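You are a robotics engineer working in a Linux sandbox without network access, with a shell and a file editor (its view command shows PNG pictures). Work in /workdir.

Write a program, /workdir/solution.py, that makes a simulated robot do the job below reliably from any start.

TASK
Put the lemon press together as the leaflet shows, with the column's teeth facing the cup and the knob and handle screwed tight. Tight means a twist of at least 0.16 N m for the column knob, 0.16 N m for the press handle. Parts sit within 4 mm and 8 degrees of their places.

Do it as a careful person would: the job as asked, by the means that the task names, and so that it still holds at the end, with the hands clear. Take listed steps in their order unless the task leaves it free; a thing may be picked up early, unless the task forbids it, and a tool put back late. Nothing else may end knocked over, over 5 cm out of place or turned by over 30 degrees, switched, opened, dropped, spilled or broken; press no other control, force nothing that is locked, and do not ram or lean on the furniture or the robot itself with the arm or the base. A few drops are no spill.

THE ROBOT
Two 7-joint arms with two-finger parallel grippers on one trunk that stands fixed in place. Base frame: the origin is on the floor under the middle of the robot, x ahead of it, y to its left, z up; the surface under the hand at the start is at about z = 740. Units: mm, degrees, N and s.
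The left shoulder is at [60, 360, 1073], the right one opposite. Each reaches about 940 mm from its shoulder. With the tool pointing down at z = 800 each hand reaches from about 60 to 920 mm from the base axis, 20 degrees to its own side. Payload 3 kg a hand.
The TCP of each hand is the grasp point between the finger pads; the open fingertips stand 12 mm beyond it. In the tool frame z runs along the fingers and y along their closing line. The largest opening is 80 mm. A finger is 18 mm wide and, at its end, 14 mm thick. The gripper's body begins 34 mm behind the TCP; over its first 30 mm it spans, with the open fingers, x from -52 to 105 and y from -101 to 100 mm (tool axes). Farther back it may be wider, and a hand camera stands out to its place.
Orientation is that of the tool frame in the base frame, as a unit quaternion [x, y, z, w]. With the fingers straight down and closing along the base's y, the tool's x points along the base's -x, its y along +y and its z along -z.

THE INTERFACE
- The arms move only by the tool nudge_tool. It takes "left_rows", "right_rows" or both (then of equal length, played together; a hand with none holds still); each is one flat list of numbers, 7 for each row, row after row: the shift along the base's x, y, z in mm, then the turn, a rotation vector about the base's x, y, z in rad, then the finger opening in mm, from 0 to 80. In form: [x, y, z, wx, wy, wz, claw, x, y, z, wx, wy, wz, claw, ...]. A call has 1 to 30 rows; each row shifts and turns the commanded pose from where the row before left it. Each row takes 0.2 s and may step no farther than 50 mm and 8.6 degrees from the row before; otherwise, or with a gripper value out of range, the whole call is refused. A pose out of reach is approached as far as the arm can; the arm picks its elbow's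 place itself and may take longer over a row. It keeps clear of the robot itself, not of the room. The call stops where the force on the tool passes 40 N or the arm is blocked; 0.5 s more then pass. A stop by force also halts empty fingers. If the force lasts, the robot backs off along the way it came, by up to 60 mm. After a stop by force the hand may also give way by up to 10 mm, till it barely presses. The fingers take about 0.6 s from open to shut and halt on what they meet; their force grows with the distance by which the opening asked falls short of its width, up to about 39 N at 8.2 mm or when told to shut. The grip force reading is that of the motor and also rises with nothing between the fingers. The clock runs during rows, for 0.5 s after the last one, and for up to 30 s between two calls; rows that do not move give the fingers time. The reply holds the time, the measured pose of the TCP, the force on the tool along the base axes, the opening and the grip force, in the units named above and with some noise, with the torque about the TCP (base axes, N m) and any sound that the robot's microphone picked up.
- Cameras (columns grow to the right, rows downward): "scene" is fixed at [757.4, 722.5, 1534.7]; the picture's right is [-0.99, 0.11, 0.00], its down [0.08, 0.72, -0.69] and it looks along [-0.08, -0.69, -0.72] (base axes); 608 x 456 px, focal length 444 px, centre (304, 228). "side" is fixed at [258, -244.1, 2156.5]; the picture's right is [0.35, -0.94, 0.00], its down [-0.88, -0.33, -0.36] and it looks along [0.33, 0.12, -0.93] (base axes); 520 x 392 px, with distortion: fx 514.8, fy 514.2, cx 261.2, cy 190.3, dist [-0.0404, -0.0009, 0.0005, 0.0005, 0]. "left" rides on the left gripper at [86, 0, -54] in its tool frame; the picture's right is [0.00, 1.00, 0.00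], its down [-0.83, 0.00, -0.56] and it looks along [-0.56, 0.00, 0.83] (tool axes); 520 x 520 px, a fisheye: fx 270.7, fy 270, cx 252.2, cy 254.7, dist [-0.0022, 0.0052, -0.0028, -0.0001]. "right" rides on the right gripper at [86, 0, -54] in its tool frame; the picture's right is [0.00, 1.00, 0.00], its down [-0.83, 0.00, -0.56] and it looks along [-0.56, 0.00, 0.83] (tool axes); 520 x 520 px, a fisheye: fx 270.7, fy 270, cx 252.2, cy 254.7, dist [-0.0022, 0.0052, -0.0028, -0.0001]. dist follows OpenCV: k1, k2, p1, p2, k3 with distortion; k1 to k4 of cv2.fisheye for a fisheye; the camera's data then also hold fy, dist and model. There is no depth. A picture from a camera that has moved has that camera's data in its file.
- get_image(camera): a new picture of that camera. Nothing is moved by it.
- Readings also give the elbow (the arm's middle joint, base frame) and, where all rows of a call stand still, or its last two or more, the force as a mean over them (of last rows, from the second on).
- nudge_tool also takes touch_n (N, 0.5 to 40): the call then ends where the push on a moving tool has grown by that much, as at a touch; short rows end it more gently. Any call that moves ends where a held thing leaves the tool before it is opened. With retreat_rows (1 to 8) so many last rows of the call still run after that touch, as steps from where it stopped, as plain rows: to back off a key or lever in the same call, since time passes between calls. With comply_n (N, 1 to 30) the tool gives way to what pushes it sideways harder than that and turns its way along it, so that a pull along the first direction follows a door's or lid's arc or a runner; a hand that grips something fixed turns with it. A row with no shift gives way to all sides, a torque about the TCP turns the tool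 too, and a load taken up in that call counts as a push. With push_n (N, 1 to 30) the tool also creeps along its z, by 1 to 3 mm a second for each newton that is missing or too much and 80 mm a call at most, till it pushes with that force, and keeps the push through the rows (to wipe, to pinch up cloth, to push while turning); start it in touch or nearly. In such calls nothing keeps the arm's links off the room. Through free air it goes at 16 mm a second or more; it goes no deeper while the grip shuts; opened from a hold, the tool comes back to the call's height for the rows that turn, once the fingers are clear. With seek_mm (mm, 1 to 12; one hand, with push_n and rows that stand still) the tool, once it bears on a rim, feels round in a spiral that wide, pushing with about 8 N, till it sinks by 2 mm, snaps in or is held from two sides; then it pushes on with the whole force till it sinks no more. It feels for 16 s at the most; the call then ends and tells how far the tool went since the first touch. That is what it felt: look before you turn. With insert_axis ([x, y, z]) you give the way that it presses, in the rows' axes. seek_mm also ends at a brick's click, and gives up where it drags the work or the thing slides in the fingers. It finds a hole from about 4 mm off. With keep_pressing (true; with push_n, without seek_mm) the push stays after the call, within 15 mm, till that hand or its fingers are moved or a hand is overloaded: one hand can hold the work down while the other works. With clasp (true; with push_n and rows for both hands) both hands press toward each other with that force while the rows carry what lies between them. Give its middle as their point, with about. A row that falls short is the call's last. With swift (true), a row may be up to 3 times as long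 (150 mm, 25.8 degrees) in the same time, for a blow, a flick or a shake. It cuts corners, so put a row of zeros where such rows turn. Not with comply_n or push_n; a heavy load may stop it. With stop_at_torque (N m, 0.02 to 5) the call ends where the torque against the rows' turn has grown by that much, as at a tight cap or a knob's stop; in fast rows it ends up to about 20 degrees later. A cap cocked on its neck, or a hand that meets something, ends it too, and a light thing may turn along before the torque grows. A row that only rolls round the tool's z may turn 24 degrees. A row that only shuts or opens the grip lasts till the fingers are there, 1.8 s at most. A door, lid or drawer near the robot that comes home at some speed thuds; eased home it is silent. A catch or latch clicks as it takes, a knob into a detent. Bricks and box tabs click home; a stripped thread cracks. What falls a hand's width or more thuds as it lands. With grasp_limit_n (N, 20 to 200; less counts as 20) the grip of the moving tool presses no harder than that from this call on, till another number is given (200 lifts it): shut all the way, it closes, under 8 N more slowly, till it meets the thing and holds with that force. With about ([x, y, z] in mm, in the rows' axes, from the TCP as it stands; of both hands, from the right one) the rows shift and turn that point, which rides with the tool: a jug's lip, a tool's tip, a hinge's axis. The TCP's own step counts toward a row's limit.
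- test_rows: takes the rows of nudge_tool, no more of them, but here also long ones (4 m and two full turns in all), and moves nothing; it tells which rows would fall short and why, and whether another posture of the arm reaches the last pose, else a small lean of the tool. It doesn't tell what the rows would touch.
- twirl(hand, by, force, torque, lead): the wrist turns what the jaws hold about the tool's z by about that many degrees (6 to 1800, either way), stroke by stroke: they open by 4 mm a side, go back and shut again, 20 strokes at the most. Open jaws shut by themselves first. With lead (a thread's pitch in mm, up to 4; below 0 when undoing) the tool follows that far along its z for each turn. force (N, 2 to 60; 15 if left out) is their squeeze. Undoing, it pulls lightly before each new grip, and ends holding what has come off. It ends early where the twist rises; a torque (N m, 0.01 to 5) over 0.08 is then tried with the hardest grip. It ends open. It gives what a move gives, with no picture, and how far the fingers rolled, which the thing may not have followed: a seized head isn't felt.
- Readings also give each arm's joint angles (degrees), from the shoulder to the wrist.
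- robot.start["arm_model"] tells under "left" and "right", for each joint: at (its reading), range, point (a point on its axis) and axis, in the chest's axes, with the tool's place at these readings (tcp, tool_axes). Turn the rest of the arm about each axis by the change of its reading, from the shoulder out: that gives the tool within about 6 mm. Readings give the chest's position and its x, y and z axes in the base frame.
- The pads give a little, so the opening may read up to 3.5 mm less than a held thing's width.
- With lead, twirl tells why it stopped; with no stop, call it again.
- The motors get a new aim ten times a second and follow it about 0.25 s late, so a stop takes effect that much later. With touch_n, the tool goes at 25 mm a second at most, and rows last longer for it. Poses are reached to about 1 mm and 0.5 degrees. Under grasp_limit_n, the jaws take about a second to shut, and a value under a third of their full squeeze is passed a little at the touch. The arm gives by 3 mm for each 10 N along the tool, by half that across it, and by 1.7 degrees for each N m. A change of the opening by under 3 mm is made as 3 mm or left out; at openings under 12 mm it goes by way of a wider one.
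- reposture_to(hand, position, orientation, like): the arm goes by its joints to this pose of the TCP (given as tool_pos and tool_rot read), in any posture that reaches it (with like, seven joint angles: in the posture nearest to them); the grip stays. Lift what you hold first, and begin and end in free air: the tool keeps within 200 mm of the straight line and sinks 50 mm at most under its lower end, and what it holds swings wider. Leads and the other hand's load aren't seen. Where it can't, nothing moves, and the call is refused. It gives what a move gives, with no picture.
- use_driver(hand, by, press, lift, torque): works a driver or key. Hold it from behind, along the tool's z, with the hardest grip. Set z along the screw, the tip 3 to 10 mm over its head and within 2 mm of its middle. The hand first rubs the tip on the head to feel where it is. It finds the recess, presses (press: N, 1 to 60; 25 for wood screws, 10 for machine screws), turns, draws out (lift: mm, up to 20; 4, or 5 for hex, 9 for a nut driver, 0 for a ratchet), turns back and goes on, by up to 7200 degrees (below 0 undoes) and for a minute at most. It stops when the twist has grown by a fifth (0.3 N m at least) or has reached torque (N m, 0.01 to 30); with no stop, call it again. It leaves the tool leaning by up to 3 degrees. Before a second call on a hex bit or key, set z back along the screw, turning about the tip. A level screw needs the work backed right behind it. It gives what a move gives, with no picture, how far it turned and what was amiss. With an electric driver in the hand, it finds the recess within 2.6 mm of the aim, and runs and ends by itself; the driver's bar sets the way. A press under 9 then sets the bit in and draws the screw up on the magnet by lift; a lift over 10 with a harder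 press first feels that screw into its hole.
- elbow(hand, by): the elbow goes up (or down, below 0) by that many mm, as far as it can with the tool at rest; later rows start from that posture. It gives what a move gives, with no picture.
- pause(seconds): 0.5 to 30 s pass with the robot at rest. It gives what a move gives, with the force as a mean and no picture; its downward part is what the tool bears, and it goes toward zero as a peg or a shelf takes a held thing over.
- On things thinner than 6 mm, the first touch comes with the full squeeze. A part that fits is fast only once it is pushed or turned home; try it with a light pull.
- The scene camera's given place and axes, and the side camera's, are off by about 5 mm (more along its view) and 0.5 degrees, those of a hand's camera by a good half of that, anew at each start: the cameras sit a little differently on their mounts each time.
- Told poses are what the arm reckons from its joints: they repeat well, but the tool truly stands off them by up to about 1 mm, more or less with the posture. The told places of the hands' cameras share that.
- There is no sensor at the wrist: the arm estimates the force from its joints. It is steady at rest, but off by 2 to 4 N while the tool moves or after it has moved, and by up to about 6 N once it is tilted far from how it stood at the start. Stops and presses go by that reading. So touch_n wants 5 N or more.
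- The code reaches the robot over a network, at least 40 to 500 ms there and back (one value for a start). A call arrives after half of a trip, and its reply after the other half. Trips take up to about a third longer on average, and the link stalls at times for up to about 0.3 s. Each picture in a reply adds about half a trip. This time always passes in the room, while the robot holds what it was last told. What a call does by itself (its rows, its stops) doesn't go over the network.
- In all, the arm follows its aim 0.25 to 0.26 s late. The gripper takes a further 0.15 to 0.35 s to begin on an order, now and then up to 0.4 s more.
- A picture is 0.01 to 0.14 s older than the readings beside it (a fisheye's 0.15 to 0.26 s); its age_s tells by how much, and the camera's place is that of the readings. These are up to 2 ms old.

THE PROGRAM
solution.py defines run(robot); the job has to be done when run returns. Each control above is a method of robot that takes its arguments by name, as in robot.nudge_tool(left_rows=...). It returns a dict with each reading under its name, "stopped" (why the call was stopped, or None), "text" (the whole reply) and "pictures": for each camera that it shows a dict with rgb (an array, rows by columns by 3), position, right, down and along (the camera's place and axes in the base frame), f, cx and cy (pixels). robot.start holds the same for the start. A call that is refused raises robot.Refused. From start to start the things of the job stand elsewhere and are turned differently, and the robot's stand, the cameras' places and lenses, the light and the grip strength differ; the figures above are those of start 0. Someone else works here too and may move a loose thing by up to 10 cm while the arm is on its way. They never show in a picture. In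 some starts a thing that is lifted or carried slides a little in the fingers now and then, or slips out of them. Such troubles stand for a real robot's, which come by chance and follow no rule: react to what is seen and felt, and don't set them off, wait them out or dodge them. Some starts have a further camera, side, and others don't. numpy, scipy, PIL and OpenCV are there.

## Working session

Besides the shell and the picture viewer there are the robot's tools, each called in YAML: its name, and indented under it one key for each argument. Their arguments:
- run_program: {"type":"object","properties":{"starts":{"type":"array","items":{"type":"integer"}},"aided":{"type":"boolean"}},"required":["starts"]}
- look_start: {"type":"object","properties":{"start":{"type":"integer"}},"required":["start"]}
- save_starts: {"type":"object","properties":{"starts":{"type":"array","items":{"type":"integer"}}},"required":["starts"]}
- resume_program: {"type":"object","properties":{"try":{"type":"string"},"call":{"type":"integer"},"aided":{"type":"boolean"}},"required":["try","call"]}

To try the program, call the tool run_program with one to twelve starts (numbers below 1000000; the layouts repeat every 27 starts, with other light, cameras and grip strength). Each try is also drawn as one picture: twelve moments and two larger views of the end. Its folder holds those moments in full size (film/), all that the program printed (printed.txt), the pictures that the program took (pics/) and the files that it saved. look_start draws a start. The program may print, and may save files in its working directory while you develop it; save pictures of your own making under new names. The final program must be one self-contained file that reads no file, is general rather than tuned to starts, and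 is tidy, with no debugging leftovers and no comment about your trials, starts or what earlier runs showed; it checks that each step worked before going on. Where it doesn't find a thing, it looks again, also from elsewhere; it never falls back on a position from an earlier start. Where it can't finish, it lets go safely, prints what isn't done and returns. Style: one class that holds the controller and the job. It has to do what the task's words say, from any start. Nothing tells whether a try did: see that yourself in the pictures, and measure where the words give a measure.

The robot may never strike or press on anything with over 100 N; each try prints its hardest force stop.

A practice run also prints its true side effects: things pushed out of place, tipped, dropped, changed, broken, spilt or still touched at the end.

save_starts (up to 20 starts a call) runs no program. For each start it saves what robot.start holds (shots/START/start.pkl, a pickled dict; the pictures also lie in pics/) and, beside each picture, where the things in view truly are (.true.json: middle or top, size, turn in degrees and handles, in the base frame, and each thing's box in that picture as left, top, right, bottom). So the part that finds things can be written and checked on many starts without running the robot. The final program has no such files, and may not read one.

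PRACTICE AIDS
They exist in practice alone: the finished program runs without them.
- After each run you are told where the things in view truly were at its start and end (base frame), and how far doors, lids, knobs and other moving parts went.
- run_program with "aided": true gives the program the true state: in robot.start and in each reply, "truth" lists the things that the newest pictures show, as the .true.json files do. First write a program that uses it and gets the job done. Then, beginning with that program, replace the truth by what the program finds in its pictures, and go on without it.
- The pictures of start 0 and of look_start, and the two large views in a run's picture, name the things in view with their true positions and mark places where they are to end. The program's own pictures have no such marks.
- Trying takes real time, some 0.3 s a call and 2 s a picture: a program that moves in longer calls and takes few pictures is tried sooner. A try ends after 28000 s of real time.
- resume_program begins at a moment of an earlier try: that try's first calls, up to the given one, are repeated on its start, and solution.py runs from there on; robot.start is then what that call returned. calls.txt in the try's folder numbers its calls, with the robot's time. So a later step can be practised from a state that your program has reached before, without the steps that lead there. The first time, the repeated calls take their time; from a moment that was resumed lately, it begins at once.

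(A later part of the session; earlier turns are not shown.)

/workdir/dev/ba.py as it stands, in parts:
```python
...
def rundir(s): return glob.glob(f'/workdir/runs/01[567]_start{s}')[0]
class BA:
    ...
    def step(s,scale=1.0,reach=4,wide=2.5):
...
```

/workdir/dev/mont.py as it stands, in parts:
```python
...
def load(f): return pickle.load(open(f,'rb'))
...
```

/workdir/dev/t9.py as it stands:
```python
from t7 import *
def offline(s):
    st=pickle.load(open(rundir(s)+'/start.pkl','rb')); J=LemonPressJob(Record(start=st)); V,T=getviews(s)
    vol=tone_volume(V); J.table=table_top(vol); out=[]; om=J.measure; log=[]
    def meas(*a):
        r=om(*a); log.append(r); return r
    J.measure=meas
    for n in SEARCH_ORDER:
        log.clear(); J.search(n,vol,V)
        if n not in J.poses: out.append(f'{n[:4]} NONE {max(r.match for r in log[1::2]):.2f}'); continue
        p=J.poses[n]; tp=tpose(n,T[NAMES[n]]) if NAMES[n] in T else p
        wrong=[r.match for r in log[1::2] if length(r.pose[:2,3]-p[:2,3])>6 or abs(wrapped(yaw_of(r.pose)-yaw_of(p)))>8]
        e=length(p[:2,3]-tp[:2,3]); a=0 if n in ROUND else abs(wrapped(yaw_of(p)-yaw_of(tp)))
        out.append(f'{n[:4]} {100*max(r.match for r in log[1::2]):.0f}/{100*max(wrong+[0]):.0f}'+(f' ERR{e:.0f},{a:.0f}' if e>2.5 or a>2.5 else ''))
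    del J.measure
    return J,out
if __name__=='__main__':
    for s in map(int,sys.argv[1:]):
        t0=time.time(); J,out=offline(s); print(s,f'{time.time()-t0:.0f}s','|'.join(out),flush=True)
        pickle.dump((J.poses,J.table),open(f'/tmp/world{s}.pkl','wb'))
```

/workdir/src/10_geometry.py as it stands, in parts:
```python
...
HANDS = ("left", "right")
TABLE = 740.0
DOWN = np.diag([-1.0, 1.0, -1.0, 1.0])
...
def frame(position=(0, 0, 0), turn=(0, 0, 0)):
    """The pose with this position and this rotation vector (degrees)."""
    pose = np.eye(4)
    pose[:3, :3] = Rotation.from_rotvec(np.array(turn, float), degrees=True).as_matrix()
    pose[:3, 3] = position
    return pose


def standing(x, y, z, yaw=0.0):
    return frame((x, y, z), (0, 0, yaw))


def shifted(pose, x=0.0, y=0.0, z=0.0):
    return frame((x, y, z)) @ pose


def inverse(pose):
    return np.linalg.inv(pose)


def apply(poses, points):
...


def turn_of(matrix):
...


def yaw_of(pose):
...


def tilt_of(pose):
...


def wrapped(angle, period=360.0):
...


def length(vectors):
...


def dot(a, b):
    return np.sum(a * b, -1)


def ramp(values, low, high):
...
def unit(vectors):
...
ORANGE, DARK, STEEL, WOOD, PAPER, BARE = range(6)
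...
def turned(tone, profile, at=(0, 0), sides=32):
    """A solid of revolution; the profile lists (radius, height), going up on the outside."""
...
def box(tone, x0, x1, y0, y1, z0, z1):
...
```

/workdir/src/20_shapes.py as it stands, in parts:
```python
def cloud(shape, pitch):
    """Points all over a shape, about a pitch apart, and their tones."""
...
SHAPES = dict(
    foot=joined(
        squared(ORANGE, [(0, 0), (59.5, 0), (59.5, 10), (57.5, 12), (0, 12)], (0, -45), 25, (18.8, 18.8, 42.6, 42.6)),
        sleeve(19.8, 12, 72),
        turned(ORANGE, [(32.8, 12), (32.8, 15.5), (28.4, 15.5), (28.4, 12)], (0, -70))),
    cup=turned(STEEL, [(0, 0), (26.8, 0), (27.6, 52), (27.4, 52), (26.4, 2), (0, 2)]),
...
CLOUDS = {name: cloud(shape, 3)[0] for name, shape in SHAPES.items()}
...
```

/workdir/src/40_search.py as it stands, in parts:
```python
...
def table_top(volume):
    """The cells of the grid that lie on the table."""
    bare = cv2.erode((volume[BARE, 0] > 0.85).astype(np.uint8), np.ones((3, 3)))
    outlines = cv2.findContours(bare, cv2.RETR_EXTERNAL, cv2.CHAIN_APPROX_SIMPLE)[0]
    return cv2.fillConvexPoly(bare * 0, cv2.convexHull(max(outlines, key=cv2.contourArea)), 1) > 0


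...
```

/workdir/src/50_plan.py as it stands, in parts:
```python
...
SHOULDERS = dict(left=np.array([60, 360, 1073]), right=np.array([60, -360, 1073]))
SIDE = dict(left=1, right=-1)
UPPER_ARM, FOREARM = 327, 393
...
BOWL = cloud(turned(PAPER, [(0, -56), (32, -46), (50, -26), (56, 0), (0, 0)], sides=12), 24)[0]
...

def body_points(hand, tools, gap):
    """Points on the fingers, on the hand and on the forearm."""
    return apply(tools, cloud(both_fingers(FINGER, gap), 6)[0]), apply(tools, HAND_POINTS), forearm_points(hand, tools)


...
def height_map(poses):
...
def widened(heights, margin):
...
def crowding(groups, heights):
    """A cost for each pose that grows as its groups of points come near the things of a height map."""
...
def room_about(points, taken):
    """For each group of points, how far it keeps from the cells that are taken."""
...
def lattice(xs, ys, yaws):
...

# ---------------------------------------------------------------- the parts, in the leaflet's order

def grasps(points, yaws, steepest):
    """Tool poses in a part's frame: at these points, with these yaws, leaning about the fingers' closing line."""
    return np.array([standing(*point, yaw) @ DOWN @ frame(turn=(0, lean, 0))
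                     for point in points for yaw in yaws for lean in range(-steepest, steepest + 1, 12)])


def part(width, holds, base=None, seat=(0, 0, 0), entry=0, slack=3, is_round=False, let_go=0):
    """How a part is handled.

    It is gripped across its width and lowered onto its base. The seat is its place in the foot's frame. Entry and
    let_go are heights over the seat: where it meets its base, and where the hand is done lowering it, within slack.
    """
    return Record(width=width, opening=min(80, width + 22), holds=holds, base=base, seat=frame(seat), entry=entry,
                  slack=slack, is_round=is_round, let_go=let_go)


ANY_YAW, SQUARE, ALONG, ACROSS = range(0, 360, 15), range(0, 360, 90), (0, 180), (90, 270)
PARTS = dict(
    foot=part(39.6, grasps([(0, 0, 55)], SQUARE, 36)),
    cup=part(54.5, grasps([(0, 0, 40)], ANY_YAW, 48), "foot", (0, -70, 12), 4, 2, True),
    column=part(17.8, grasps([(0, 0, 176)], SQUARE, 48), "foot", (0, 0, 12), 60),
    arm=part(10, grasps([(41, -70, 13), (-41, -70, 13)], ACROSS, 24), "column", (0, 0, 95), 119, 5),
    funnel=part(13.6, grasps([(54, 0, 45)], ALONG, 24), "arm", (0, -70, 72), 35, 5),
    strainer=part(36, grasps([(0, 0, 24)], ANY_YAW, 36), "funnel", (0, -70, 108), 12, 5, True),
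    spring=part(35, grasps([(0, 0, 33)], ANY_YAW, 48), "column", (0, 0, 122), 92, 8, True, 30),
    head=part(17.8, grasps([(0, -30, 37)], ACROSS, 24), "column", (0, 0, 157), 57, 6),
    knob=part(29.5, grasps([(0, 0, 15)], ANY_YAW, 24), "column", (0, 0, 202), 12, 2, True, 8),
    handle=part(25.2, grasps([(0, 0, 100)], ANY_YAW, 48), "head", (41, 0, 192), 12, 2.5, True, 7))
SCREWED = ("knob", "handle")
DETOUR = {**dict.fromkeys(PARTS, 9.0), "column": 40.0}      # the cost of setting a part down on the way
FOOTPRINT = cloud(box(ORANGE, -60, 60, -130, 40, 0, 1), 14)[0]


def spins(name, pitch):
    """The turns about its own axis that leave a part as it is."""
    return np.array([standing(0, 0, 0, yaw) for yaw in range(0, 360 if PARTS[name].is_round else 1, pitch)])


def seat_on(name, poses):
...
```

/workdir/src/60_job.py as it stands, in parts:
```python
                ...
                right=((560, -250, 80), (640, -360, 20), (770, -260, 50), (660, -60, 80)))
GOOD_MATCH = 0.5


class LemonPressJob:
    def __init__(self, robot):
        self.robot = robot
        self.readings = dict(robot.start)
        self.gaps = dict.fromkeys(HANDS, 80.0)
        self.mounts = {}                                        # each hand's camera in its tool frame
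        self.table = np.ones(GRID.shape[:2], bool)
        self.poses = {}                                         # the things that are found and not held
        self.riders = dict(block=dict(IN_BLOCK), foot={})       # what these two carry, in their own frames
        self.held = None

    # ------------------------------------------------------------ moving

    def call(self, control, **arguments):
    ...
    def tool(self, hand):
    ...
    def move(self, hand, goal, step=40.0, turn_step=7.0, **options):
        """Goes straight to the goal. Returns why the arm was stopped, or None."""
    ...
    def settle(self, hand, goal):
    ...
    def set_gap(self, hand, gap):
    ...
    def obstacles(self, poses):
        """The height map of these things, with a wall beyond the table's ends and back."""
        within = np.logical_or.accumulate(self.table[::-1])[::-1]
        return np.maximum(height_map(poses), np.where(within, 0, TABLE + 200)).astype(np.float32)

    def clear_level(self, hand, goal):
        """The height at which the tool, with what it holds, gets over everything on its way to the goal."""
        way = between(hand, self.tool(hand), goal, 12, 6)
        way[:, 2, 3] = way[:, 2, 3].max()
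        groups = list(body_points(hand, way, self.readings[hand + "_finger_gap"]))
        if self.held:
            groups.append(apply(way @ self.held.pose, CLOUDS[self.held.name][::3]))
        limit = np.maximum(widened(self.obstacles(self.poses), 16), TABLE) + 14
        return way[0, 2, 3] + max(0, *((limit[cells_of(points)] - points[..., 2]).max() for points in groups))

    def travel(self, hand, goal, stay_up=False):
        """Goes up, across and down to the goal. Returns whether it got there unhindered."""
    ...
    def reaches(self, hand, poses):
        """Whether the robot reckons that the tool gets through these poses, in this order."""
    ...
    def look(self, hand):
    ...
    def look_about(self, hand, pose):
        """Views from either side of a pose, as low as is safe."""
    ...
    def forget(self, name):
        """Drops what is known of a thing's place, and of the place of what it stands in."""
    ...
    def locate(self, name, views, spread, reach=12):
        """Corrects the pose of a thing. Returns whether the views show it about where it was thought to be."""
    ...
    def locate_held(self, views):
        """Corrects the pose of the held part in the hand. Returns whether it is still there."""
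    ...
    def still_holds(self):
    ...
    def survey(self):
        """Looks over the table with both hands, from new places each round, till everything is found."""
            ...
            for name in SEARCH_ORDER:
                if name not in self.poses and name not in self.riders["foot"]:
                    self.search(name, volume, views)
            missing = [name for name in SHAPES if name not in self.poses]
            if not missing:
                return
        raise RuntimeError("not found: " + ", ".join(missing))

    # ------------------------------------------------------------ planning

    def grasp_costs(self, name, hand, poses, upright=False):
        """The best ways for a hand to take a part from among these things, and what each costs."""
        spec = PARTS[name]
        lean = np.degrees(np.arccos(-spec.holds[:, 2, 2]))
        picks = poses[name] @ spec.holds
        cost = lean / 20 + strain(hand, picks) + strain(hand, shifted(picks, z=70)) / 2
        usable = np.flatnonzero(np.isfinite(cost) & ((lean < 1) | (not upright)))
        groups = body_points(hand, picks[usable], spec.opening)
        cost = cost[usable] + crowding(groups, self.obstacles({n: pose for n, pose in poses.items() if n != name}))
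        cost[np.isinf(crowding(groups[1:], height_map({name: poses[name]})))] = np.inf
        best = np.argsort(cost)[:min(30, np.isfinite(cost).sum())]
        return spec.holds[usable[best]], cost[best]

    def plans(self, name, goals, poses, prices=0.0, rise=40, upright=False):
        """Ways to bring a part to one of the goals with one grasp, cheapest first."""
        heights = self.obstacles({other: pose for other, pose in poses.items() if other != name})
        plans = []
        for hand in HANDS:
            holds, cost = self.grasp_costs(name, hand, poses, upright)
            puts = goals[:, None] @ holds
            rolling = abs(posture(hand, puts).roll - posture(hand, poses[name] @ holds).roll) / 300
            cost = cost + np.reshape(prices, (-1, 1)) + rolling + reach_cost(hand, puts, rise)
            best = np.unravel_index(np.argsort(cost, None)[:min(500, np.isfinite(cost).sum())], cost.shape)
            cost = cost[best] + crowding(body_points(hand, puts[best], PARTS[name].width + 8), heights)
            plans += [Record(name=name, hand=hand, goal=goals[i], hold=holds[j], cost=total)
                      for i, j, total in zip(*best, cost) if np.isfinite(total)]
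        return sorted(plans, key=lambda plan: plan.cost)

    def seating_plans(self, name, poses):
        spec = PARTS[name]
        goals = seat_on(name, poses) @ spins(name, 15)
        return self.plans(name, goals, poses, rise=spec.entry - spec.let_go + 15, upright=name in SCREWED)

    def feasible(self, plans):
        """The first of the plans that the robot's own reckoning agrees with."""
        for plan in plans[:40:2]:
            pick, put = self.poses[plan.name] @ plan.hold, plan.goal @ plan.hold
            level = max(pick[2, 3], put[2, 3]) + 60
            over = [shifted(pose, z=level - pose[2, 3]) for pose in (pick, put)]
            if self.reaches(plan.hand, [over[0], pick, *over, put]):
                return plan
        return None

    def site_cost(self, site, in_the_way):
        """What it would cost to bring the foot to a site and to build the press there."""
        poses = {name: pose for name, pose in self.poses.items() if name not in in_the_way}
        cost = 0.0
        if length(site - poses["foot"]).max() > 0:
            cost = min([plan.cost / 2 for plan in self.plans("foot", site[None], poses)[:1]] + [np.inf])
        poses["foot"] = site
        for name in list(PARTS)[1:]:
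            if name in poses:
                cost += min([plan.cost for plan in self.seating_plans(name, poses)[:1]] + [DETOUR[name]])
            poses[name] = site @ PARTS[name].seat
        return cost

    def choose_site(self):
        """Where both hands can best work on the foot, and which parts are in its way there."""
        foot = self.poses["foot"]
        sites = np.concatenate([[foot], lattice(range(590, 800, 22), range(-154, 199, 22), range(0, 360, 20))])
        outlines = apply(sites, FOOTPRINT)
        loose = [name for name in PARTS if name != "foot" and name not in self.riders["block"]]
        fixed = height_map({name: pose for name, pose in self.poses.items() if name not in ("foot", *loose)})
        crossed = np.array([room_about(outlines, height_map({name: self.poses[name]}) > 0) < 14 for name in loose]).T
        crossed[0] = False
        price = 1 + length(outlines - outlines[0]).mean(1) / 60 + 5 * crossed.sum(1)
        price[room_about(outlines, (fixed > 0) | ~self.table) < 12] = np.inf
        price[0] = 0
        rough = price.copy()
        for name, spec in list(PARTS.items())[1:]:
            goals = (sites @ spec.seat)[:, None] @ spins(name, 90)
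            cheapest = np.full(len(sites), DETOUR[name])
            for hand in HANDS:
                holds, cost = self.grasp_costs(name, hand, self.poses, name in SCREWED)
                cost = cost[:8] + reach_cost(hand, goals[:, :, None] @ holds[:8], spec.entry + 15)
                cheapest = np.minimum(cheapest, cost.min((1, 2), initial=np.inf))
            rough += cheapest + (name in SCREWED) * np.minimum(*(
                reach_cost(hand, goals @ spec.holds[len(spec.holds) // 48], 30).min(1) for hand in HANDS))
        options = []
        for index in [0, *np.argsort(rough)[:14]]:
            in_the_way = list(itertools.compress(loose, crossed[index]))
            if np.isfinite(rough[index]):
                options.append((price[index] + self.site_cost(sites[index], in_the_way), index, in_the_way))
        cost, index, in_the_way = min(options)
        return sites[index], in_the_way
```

```bash
cd /workdir && python3 - <<'EOF'
t=open('src/40_search.py').read()
t=t.replace('''    return cv2.fillConvexPoly(bare * 0, cv2.convexHull(max(outlines, key=cv2.contourArea)), 1) > 0''','''    corners = cv2.boxPoints(cv2.minAreaRect(max(outlines, key=cv2.contourArea)))
    return cv2.fillConvexPoly(bare * 0, np.rint(corners).astype(np.int32), 1) > 0''')
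open('src/40_search.py','w').write(t)
t=open('src/50_plan.py').read()
a=t.index('BOWL ='); b=t.index('def body_points')
t=t[:a]+'''BOWL = cloud(turned(PAPER, [(0, -60), (34, -50), (53, -28), (60, 0), (0, 0)], sides=12), 22)[0]


def posture(hand, tools):
    """The wrist's centre, its distance from the shoulder, its axis, and the roll from the middle of its range."""
    axis = tools[..., :3, 2]
    flange = tools[..., :3, 3] - 207 * axis
    back = SHOULDERS[hand] - flange
    back = unit(back - axis * dot(back, axis)[..., None])
    wrist = flange + 88 * back
    roll = np.degrees(np.arctan2(dot(back, tools[..., :3, 1]), dot(back, tools[..., :3, 0])))
    return Record(wrist=wrist, span=length(SHOULDERS[hand] - wrist), back=back, roll=wrapped(roll + 45 * SIDE[hand]))


def strain(hand, tools):
    """A cost that grows as the arm nears the end of its reach or of its roll."""
    arm = posture(hand, tools)
    stretch, twist = ramp(arm.span, 665, 716), ramp(abs(arm.roll), 100, 152)
    return np.where(np.maximum(stretch, twist) < 1, 3 * stretch ** 2 + 2 * twist ** 2, np.inf)


def reach_cost(hand, tools, rise):
    return (strain(hand, tools) + strain(hand, shifted(tools, z=rise))) * 0.7


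def forearm_points(hand, tools):
    """The underside of the wrist and the forearm, with the elbow up. They bulge towards the robot's middle."""
    arm = posture(hand, tools)
    span = arm.span[..., None]
    line = (SHOULDERS[hand] - arm.wrist) / span
    cosine = np.minimum((span ** 2 + FOREARM ** 2 - UPPER_ARM ** 2) / (2 * span * FOREARM), 1)
    forearm = cosine * line + np.sqrt(1 - cosine ** 2) * unit([0, 0, 1] - line * line[..., 2:])
    inward = SIDE[hand] * np.cross(arm.back, tools[..., :3, 2])
    return np.concatenate([(arm.wrist + along * forearm + aside * inward)[..., None, :] + BOWL
                           for along, aside in ((0, 0), (0, 72), (80, 70), (160, 45), (240, 0))], -2)


'''+t[b:]
a=t.index('# ---------------------------------------------------------------- the parts, in')
t=t[:a]+'''# ---------------------------------------------------------------- the parts, in the leaflet's order

def grasps(point, yaws, steepest):
    """Tool poses in a part's frame: at this point, with these yaws, leaning about the fingers' closing line."""
    return np.array([standing(*point, yaw) @ DOWN @ frame(turn=(0, lean, 0))
                     for yaw in yaws for lean in range(-steepest, steepest + 1, 12)])


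def part(width, holds, base=None, seat=(0, 0, 0), entry=0, slack=3, is_round=False, let_go=0):
    """How a part is handled.

    It is gripped across its width and lowered onto its base. The seat is its place in the foot's frame. Entry and
    let_go are heights over the seat: where it meets its base, and where the hand is done lowering it, within slack.
    """
    return Record(width=width, opening=min(80, width + 22), holds=holds, base=base, seat=frame(seat), entry=entry,
                  slack=slack, is_round=is_round, let_go=let_go)


ANY_YAW, SQUARE, ALONG, ACROSS = range(0, 360, 15), range(0, 360, 90), (0, 180), (90, 270)
ON_THE_RING = np.concatenate([standing(0, -70, 0, angle) @ grasps((41, 0, 14), ACROSS, 24) for angle in range(-210, 31, 15)])
PARTS = dict(
    foot=part(39.6, grasps((0, 0, 55), SQUARE, 36)),
    cup=part(54.5, grasps((0, 0, 40), ANY_YAW, 48), "foot", (0, -70, 12), 4, 2, True),
    column=part(17.8, grasps((0, 0, 176), SQUARE, 48), "foot", (0, 0, 12), 60),
    arm=part(10, ON_THE_RING, "column", (0, 0, 95), 119, 5),
    funnel=part(13.6, grasps((54, 0, 46), ALONG, 36), "arm", (0, -70, 72), 35, 5),
    strainer=part(36, grasps((0, 0, 24), ANY_YAW, 48), "funnel", (0, -70, 108), 12, 5, True),
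    spring=part(35, grasps((0, 0, 33), ANY_YAW, 48), "column", (0, 0, 122), 92, 8, True, 30),
    head=part(17.8, grasps((0, -30, 37), ACROSS, 36), "column", (0, 0, 157), 57, 6),
    knob=part(29.5, grasps((0, 0, 16), ANY_YAW, 36), "column", (0, 0, 202), 12, 2, True, 8),
    handle=part(25.2, grasps((0, 0, 100), ANY_YAW, 48), "head", (41, 0, 192), 12, 2.5, True, 7))
STEPS = list(PARTS)
SCREWED = ("knob", "handle")
DETOUR = {**dict.fromkeys(PARTS, 12.0), "column": 25.0}      # the cost of setting a part down on the way
TOO_COSTLY = 9.0
FOOTPRINT = cloud(box(ORANGE, -60, 60, -130, 40, 0, 1), 14)[0]


def spins(name, pitch):
    """The turns about its own axis that leave a part as it is."""
    return np.array([standing(0, 0, 0, yaw) for yaw in range(0, 360 if PARTS[name].is_round else 1, pitch)])


def seat_on(name, poses):
    """Where the hand lets go of a part, going by the pose of its base."""
    spec = PARTS[name]
    return poses[spec.base] @ inverse(PARTS[spec.base].seat) @ spec.seat @ frame((0, 0, spec.let_go))


def without(poses, *names):
    return {name: pose for name, pose in poses.items() if name not in names}


def at_turn_of(name, poses, site):
    """The things as they will stand when a part's turn has come."""
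    return {**poses, **{earlier: site @ PARTS[earlier].seat for earlier in STEPS[:STEPS.index(name)]}}


def cheapest(plans, at_most):
    return min([at_most] + [plan.cost for plan in plans[:1]])
'''
open('src/50_plan.py','w').write(t)
t=open('src/60_job.py').read()
t=t.replace('''        within = np.logical_or.accumulate(self.table[::-1])[::-1]
        return np.maximum(height_map(poses), np.where(within, 0, TABLE + 200)).astype(np.float32)''','''        within = widened(np.logical_or.accumulate(self.table[::-1])[::-1].astype(np.uint8), 32)
        return np.maximum(height_map(poses), np.where(within, 0, TABLE + 200)).astype(np.float32)''')
t=t.replace('body_points(hand, way, self.readings[hand + "_finger_gap"])','body_points(hand, way, self.gaps[hand])')
t=t.replace('''        self.held = None

''','''        self.site = None                                        # where the foot is to stand
        self.held = None

''',1)
a=t.index('    # ------------------------------------------------------------ planning')
t=t[:a]+'''    # ------------------------------------------------------------ planning

    def grasp_costs(self, name, hand, poses, upright=False):
        """The best ways for a hand to take a part from among these things, and what each costs."""
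        spec = PARTS[name]
        lean = np.degrees(np.arccos(-spec.holds[:, 2, 2]))
        picks = poses[name] @ spec.holds
        cost = lean / 20 + reach_cost(hand, picks, 60)
        usable = np.flatnonzero(np.isfinite(cost) & ((lean < 1) | (not upright)))
        groups = body_points(hand, picks[usable], spec.opening)
        cost = cost[usable] + crowding(groups, self.obstacles(without(poses, name)))
        cost[np.isinf(crowding(groups[1:], height_map({name: poses[name]})))] = np.inf
        best = np.argsort(cost)[:min(40, np.sum(cost < TOO_COSTLY))]
        return spec.holds[usable[best]], cost[best]

    def can_grasp(self, name, poses):
        return any(len(self.grasp_costs(name, hand, poses)[1]) for hand in HANDS)

    def plans(self, name, goals, poses, prices=0.0, rise=40, upright=False):
        """Ways to bring a part to one of the goals with one grasp, cheapest first."""
        heights = self.obstacles(without(poses, name))
        plans = []
        for hand in HANDS:
            holds, cost = self.grasp_costs(name, hand, poses, upright)
            puts = goals[:, None] @ holds
            rolling = abs(posture(hand, puts).roll - posture(hand, poses[name] @ holds).roll) / 300
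            cost = cost + np.reshape(prices, (-1, 1)) + rolling + reach_cost(hand, puts, rise)
            best = np.unravel_index(np.argsort(cost, None)[:min(400, np.isfinite(cost).sum())], cost.shape)
            cost = cost[best] + crowding(body_points(hand, puts[best], PARTS[name].width + 8), heights)
            plans += [Record(name=name, hand=hand, goal=goals[i], hold=holds[j], cost=total)
                      for i, j, total in zip(*best, cost) if np.isfinite(total)]
        return sorted(plans, key=lambda plan: plan.cost)

    def seating_plans(self, name, poses):
        spec = PARTS[name]
        goals = seat_on(name, poses) @ spins(name, 15)
        return self.plans(name, goals, poses, rise=spec.entry - spec.let_go + 20, upright=name in SCREWED)

    def feasible(self, plans):
        """The first of the plans that the robot's own reckoning agrees with."""
        for plan in plans[:3] + plans[3:80:5]:
            pick, put = self.poses[plan.name] @ plan.hold, plan.goal @ plan.hold
            level = max(pick[2, 3], put[2, 3]) + 40
            over = [shifted(pose, z=level - pose[2, 3]) for pose in (pick, put)]
            if self.reaches(plan.hand, [over[0], pick, *over, put]):
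                return plan
        return None

    def loose_parts(self):
        return [name for name in STEPS[1:] if name not in self.riders["foot"]]

    def hindrances(self, name, poses):
        """The fewest loose parts that must go before a part can be grasped, or None if that does not help."""
        others = [other for other in self.loose_parts() if other != name and other in poses]
        near = sorted(others, key=lambda other: length((poses[other] - poses[name])[:2, 3]))[:4]
        near.sort(key=DETOUR.get)
        groups = (group for count in range(3) for group in itertools.combinations(near, count))
        return next((group for group in groups if self.can_grasp(name, without(poses, *group))), None)

    def site_cost(self, site, in_the_way):
        """What it would cost to bring the foot to a site and to build the press there."""
        poses = without(self.poses, *in_the_way)
        cost = 0 if np.allclose(site, poses["foot"]) else cheapest(self.plans("foot", site[None], poses), np.inf) / 2
        for name in STEPS[1:]:
            if name in poses:
                cost += cheapest(self.seating_plans(name, at_turn_of(name, poses, site)), DETOUR[name])
        return cost

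    def choose_site(self):
        """Where both hands can best work on the foot, and which parts are in its way there."""
        sites = np.concatenate([[self.poses["foot"]], lattice(range(590, 800, 22), range(-154, 199, 22), range(0, 360, 20))])
        outlines = apply(sites, FOOTPRINT)
        loose = [name for name in self.loose_parts() if name not in self.riders["block"]]
        crossed = np.array([room_about(outlines, height_map({name: self.poses[name]}) > 0) < 14 for name in loose]).T
        price = 1 + length(outlines - outlines[0]).mean(1) / 60 + 6 * crossed.sum(1)
        price[room_about(outlines, height_map(without(self.poses, "foot", *loose)) + ~self.table > 0) < 12] = np.inf
        price[0], crossed[0] = 0, False
        rough = price.copy()
        for name in STEPS[1:]:
            spec = PARTS[name]
            goals = (sites @ spec.seat)[:, None, None] @ spins(name, 90)[:, None]
            costs = [np.full(len(sites), DETOUR[name])]
            for hand in HANDS:
                holds, cost = self.grasp_costs(name, hand, self.poses, name in SCREWED)
                costs.append((cost[:8] + reach_cost(hand, goals @ holds[:8], spec.entry + 20)).min((1, 2), initial=np.inf))
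            rough += np.min(costs, 0)
        over_stud = (sites @ PARTS["handle"].seat)[:, None] @ grasps((0, 0, 100), SQUARE, 0)
        rough += np.minimum(*(reach_cost(hand, over_stud, 40).min(1) for hand in HANDS))
        options, ranks = [], rough.copy()
        ranks[0] = 0 if np.isfinite(rough[0]) else np.inf
        for _ in range(16):
            index = ranks.argmin()
            in_the_way = list(itertools.compress(loose, crossed[index]))
            options.append((price[index] + self.site_cost(sites[index], in_the_way), index, in_the_way))
            ranks[length(outlines - outlines[index]).mean(1) < 28 * (index > 0) + 1e-6] = np.inf
        _, index, in_the_way = min(options)
        return sites[index], in_the_way

    def aside_plans(self, name, for_part=None):
        """Ways to stand a part on a free spot from which it can be seated, and where it is out of another's way."""
        spots = lattice(range(580, 800, 25), range(-350, 476, 25), [0] if PARTS[name].is_round else range(0, 360, 45))
        others = without(self.poses, name)
        taken = height_map(others) + height_map({"foot": self.site}) + ~self.table > 0
        room = room_about(apply(spots, CLOUDS[name][::20]), taken)
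        reach = np.min([length(spots[:, :2, 3] - SHOULDERS[hand][:2]) for hand in HANDS], 0)
        ranks = np.where(room > 15, 4 * ramp(room, 70, 15) + 4 * ramp(reach, 680, 800), np.inf)
        ranks += length(spots[:, :2, 3] - self.poses[name][:2, 3]) / 200
        goals, prices = [], []
        while len(goals) < 20 and np.isfinite(ranks.min()):
            index = ranks.argmin()
            there = {**others, name: spots[index]}
            price = ranks[index] + cheapest(self.seating_plans(name, at_turn_of(name, there, self.site)), 30)
            if for_part and not self.can_grasp(for_part, without(there, *self.riders["block"].keys() - {name, for_part})):
                price += 30
            goals.append(spots[index] @ spins(name, 30))
            prices += [price] * len(goals[-1])
            ranks[length(spots[:, :2, 3] - spots[index, :2, 3]) + 40 * length(spots[:, 0, :2] - spots[index, 0, :2]) < 55] = np.inf
        return self.plans(name, np.concatenate(goals), self.poses, prices) if goals else []

    # ------------------------------------------------------------ handling

    def let_go(self, hand):
        """Opens the fingers a little and draws the hand up."""
        self.set_gap(hand, max(self.readings[hand + "_finger_gap"], PARTS[self.held.name].width) + 9)
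        self.held = None
        self.move(hand, shifted(self.tool(hand), z=45), 9)

    def pick(self, plan):
        """Takes a part as planned and lifts it a little. Returns whether it is in the hand."""
        name, hand, spec = plan.name, plan.hand, PARTS[plan.name]
        self.park(HANDS[hand == HANDS[0]])
        self.gaps[hand] = spec.opening
        self.travel(hand, shifted(self.poses[name] @ plan.hold, z=55))
        if not self.locate(name, [self.look(hand)], (4, 0.3, 0.3, 3), 20):
            self.forget(name)
            return False
        grasp = self.poses[name] @ plan.hold
        self.settle(hand, shifted(grasp, z=30))
        self.move(hand, grasp, 5, touch_n=8)
        if self.tool(hand)[2, 3] < grasp[2, 3] + 3:
            self.settle(hand, grasp)
            self.set_gap(hand, 0)
        if abs(self.readings[hand + "_finger_gap"] - spec.width) > 4:
            self.set_gap(hand, spec.opening)
            self.move(hand, shifted(grasp, z=55), 9)
            self.forget(name)
            return False
        pose = self.poses.pop(name)
        in_hand = inverse(self.tool(hand)) @ pose
        self.held = Record(name=name, hand=hand, pose=shifted(in_hand, y=-(in_hand @ plan.hold)[1, 3]))
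        for riders in self.riders.values():
            riders.pop(name, None)
        self.move(hand, frame(pose[:3, 2] * (45 if name == "column" else 22)) @ self.tool(hand), 6)
        return self.locate_held([self.look(hand)])

    def lower(self, plan, base):
        """Brings the held part down on its base, or on the table. Returns whether it went all the way."""
        name, hand, spec = plan.name, plan.hand, PARTS[plan.name]
        rise = (spec.entry - spec.let_go if base else 0) + 7
        on_base = inverse(self.poses[base]) @ plan.goal if base else None

        def goal():
            return self.poses[base] @ on_base if base else plan.goal

        def tool_at(*offset):
            return goal() @ frame(offset) @ inverse(self.held.pose)

        views = self.look_about(hand, tool_at(0, 0, rise)) if base else []
        for offset in PROBES:
            self.travel(hand, tool_at(0, 0, rise + 8))
            views.append(self.look(hand))
            if not self.locate_held(views):
                return False
            if base and not self.locate(base, views, (1.5, 0.8, 0.7, 1.2)):
                return False
            self.settle(hand, tool_at(*offset, rise))
            self.move(hand, tool_at(*offset, -3), 4, touch_n=24 if name == "foot" else 7)
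            if not self.still_holds():
                return False
            if (inverse(goal()) @ self.tool(hand) @ self.held.pose)[2, 3] < spec.slack:
                return True
            self.move(hand, tool_at(*offset, rise), 6)
            views = []
        return False

    def twist(self, hand):
        """The mean torque about the tool's axis, with the robot at rest."""
        self.call("pause", seconds=1.5)
        return dot(self.readings[hand + "_torque"], self.tool(hand)[:3, 2])

    def screw_down(self, name, hand):
        """Runs the knob or the handle down its thread and tightens it. Returns whether it is tight."""
        for _ in range(4):
            stopped = self.call("twirl", hand=hand, by=900, force=20, torque=0.22, lead=PITCH)
            if stopped:
                break
        for _ in range(4):
            start = self.tool(hand)
            self.set_gap(hand, 0)
            self.move(hand, start @ frame(turn=(0, 0, 40)), turn_step=2)
            loaded = self.twist(hand)
            self.set_gap(hand, PARTS[name].width + 9)
            if self.twist(hand) - loaded > 0.2:
                return True
            self.move(hand, start)
        return False

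    def put_down(self, plan, base=None):
        """Carries out a plan and looks where the part then is. Returns whether all of it went well."""
        name, hand = plan.name, plan.hand
        done = self.pick(plan) and self.lower(plan, base)
        if not self.held:
            return False
        if done and base and name in SCREWED:
            done = self.screw_down(name, hand)
        pose = self.tool(hand) @ self.held.pose @ frame((0, 0, -PARTS[name].let_go * (name == "spring")))
        self.let_go(hand)
        self.put(name, pose)
        if not self.locate(name, self.look_about(hand, self.tool(hand)), (2.5, 3, 2.5, 3), 20):
            self.forget(name)
            return False
        return done

    # ------------------------------------------------------------ the job

    def set_aside(self, name, for_part=None):
        plan = self.feasible(self.aside_plans(name, for_part))
        if not plan:
            raise RuntimeError(f"there is no way to move the {name}")
        return self.put_down(plan)

    def make_way(self, name):
        """Moves off what keeps the hands from a part. Returns whether that went well."""
        hindrances = self.hindrances(name, self.poses)
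        if hindrances is None:
            raise RuntimeError(f"the {name} is out of reach")
        return all(self.set_aside(other, name) for other in hindrances)

    def set_up_foot(self):
        self.site, in_the_way = self.choose_site()
        if not all(self.make_way(name) and self.set_aside(name) for name in in_the_way):
            return False
        if not np.allclose(self.site, self.poses["foot"]):
            plan = self.feasible(self.plans("foot", self.site[None], self.poses))
            return bool(plan) and self.put_down(plan)
        return True

    def fetch_early(self):
        """Brings nearer the parts that would be out of reach behind the press."""
        self.site = self.poses["foot"]
        for name in STEPS[3:]:
            if not self.can_grasp(name, at_turn_of(name, without(self.poses, *set(STEPS[1:]) - {name}), self.site)):
                if not (self.make_way(name) and self.set_aside(name)):
                    return False
        return True

    def in_place(self, name):
        error = inverse(self.poses["foot"] @ PARTS[name].seat) @ self.poses[name]
        angle = tilt_of(error) if PARTS[name].is_round else length(turn_of(error))
        return length(error[:3, 3]) < 4 and angle < 7

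    def add_part(self, name):
        self.site = self.poses["foot"]
        if not self.make_way(name):
            return False
        plan = self.feasible(self.seating_plans(name, self.poses))
        if not plan:
            self.set_aside(name)
            return False
        if not (self.put_down(plan, PARTS[name].base) and self.in_place(name)):
            return False
        self.riders["foot"][name] = inverse(self.poses["foot"]) @ self.poses[name]
        return True

    def insist(self, step, *arguments):
        """Repeats a step till it has worked, finding again whatever is not where it was."""
        for _ in range(6):
            if len(self.poses) < len(SHAPES):
                self.survey()
            if step(*arguments):
                return
        raise RuntimeError("a step did not work after several tries")

    def run(self):
        try:
            self.insist(self.set_up_foot)
            self.insist(self.fetch_early)
            for name in STEPS[1:]:
                self.insist(self.add_part, name)
        except (RuntimeError, self.robot.Refused) as trouble:
            print(f"Stopped: {trouble}. Not fitted: {', '.join(self.loose_parts())}.")
        for hand in HANDS:
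            self.park(hand)


def run(robot):
    LemonPressJob(robot).run()
'''
t=t.replace("GOOD_MATCH = 0.5\n","GOOD_MATCH = 0.5\nPROBES = ((0, 0), (0, 0), (1.5, 0), (-1.5, 0), (0, 1.5), (0, -1.5))\nPITCH = 1.25\n")
open('src/60_job.py','w').write(t)
EOF
cd dev; cat > t11.py <<'EOF'
from t9 import *
np.seterr(invalid='ignore')
def d(pl): return '--' if not pl else f"{pl.hand[0]}{np.degrees(np.arccos(-pl.hold[2,2])):.0f}:{pl.cost:.0f}"
class Sim(LemonPressJob):
    def feasible(s,plans): return plans[0] if plans else None
    def put_down(s,plan,base=None):
        s.out.append((plan.name[:3]+' ' if base else f'[{plan.name}>{plan.goal[0,3]:.0f},{plan.goal[1,3]:.0f},{yaw_of(plan.goal):.0f}]')+d(plan))
        for r in s.riders.values(): r.pop(plan.name,None)
        s.poses[plan.name]=s.poses['foot']@PARTS[plan.name].seat if base else plan.goal; return True
    def park(s,h): pass
for s in map(int,sys.argv[1:]):
    st=pickle.load(open(rundir(s)+'/start.pkl','rb')); J=Sim(Record(start=st,Refused=KeyboardInterrupt)); J.poses,T=pickle.load(open(f'/tmp/world{s}.pkl','rb')); J.out=[]
    i,j=np.nonzero(T); T[i.min():i.max()+1,j.min():j.max()+1]=True; J.table=T
    t0=time.time(); J.run(); print(s,f'{time.time()-t0:.0f}s','|'.join(J.out),flush=True)
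EOF
export OMP_NUM_THREADS=1 OPENBLAS_NUM_THREADS=1; (python3 t11.py $(seq 0 13) > /tmp/a.txt 2>&1 & python3 t11.py $(seq 14 26) > /tmp/b.txt 2>&1; wait); cat /tmp/a.txt /tmp/b.txt
```

```text
0 19s [foot>700,-66,-60]r0:0|cup l0:0|col l48:3|arm l0:1|fun r12:4|str r24:5|spr l12:6|hea r0:5|kno l0:5|[handle>630,75,-120]l48:4|han r0:0
1 20s [foot>700,88,-120]l12:1|cup l0:0|col l12:1|arm l12:1|fun r12:3|str r12:3|spr l0:5|hea l0:4|kno l0:1|han l0:1
2 20s [foot>678,110,-20]l0:0|[spring>630,475,60]l24:11|cup l0:0|col l0:0|arm l0:1|fun r0:3|str r12:3|spr l24:5|hea r0:1|kno l0:1|han l0:0
3 17s [foot>700,44,-100]l0:0|cup l0:0|col l0:0|arm l0:1|fun r12:4|str r12:3|spr l0:8|hea r0:3|kno r0:1|han l0:1
4 16s [foot>700,22,-100]l0:0|cup l0:0|col l0:0|arm l0:1|fun r12:4|str l24:8|spr l12:7|hea r0:2|kno r0:1|han l0:0
5 18s [foot>612,-22,100]r12:1|cup l0:0|col l24:2|arm l0:1|fun r12:3|str r12:4|spr l0:5|hea r0:1|kno r0:1|[handle>730,250,-90]l24:3|han l0:0
6 15s [foot>678,66,-20]r0:1|cup l0:0|col l36:2|arm l0:1|fun r0:3|str r12:3|spr l0:5|hea r0:2|kno r0:1|[handle>705,200,-60]l48:5|han l0:0
Stopped: the spring is out of reach. Not fitted: cup, column, arm, funnel, strainer, spring, head, knob, handle.
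7 12s [foot>700,22,-100]l0:0
8 13s [foot>656,66,-20]r0:0|cup l12:1|col l12:1|arm l0:1|fun r12:4|str r24:4|spr l12:13|hea r0:3|kno r0:1|han l0:2
9 19s [cup>705,450,30]l0:2|[foot>700,66,-100]l12:4|cup l0:0|col l0:0|arm l0:1|fun r12:3|str r12:3|spr l0:5|hea r0:1|kno l0:1|han l0:0
10 24s [spring>630,-250,-30]r0:8|[foot>700,44,-120]l36:9|cup l0:0|col l0:0|arm l0:1|fun r12:5|str r24:5|spr r0:6|hea r0:3|kno r0:1|han l0:0
11 22s [foot>722,-22,-160]r24:2|[strainer>705,200,30]l36:12|cup l0:0|col l0:1|arm l0:0|fun r12:3|str l24:4|spr r36:5|hea r0:3|kno r0:1|han l0:0
12 21s [foot>634,22,80]l0:0|[spring>605,150,-30]r36:13|[handle>730,425,-60]l12:2|cup l24:8|col l0:0|arm l0:1|fun r0:7|str r12:4|spr r24:5|hea r0:1|kno r0:1|han l0:0
13 17s [foot>700,22,-100]l0:1|[handle>630,350,-90]l12:2|[column>655,450,0]l0:1|cup l36:3|col l0:0|arm l0:1|fun r12:3|str r12:3|spr l0:5|hea r0:1|kno r0:1|han l0:0
14 16s [foot>700,0,-120]l12:1|cup l0:0|col l12:1|arm l0:1|fun r12:3|str l48:8|spr l0:5|hea r0:3|kno r0:1|[handle>730,300,-60]l24:3|han l0:0
15 18s [head>605,-175,90]r0:4|[foot>634,-22,100]l36:2|cup l0:0|col l0:0|arm l0:1|fun r12:4|str r12:3|spr r24:5|hea r0:1|kno l0:1|han l0:0
16 19s [foot>678,66,-20]r12:1|cup l0:1|col l36:2|arm l0:1|fun r0:4|str r12:3|spr l0:5|hea r0:1|kno r0:1|[handle>730,250,-120]l24:2|han l0:0
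17 19s [foot>612,22,100]l0:1|cup l0:0|col l0:0|arm l0:1|fun r12:4|str r12:3|[handle>655,250,-90]l0:1|spr l24:10|hea r0:3|kno r0:1|han l0:0
18 18s [foot>656,66,180]l0:1|cup l0:0|col l0:1|arm l0:1|fun r12:4|str r36:5|[handle>680,300,-90]l0:1|spr l24:11|hea r0:4|kno r0:1|han l0:0
19 20s [foot>612,66,80]r0:0|[strainer>655,-225,-30]l36:11|cup l0:0|col l0:0|arm l0:1|fun r0:7|str r12:4|[handle>655,375,-90]l0:1|spr l36:6|hea r0:1|kno r0:1|han l0:0
20 17s [foot>722,22,-100]l12:1|cup l0:0|col l24:2|arm l0:1|fun r12:4|str r12:4|spr l36:5|hea r0:1|kno l0:1|[handle>680,-125,-60]l36:4|han r0:0
21 15s cup l0:0|col l0:0|arm l0:0|[funnel>655,-350,0]r24:7|fun r12:4|str l12:6|spr r36:10|hea r0:1|kno r0:1|han l0:0
Stopped: there is no way to move the cup. Not fitted: cup, column, arm, funnel, strainer, spring, head, knob, handle.
22 14s [foot>700,66,-100]l0:0|[column>680,425,-45]l0:1
23 19s [foot>722,-22,-100]r12:1|cup l0:0|col l48:3|arm l0:1|fun r12:5|str r12:4|spr l24:5|hea r0:1|kno r0:1|[handle>630,150,-90]l48:7|han r0:0
24 22s [foot>634,22,100]l12:1|cup l0:0|col l36:3|arm l0:1|fun r0:6|str l12:3|spr l0:5|hea r0:1|kno r0:1|[handle>730,250,-90]l48:5|han l0:0
25 20s [foot>678,66,-20]r24:2|cup l0:0|col l0:0|arm l0:1|fun r0:4|str r12:3|spr l24:5|hea r0:1|kno r0:1|han l0:0
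26 18s [foot>656,66,-160]l12:1|cup l0:0|col l12:1|arm l0:1|fun r12:5|str r24:4|[handle>705,325,-90]l0:1|spr l24:9|hea r0:3|kno r0:1|han l0:0
```

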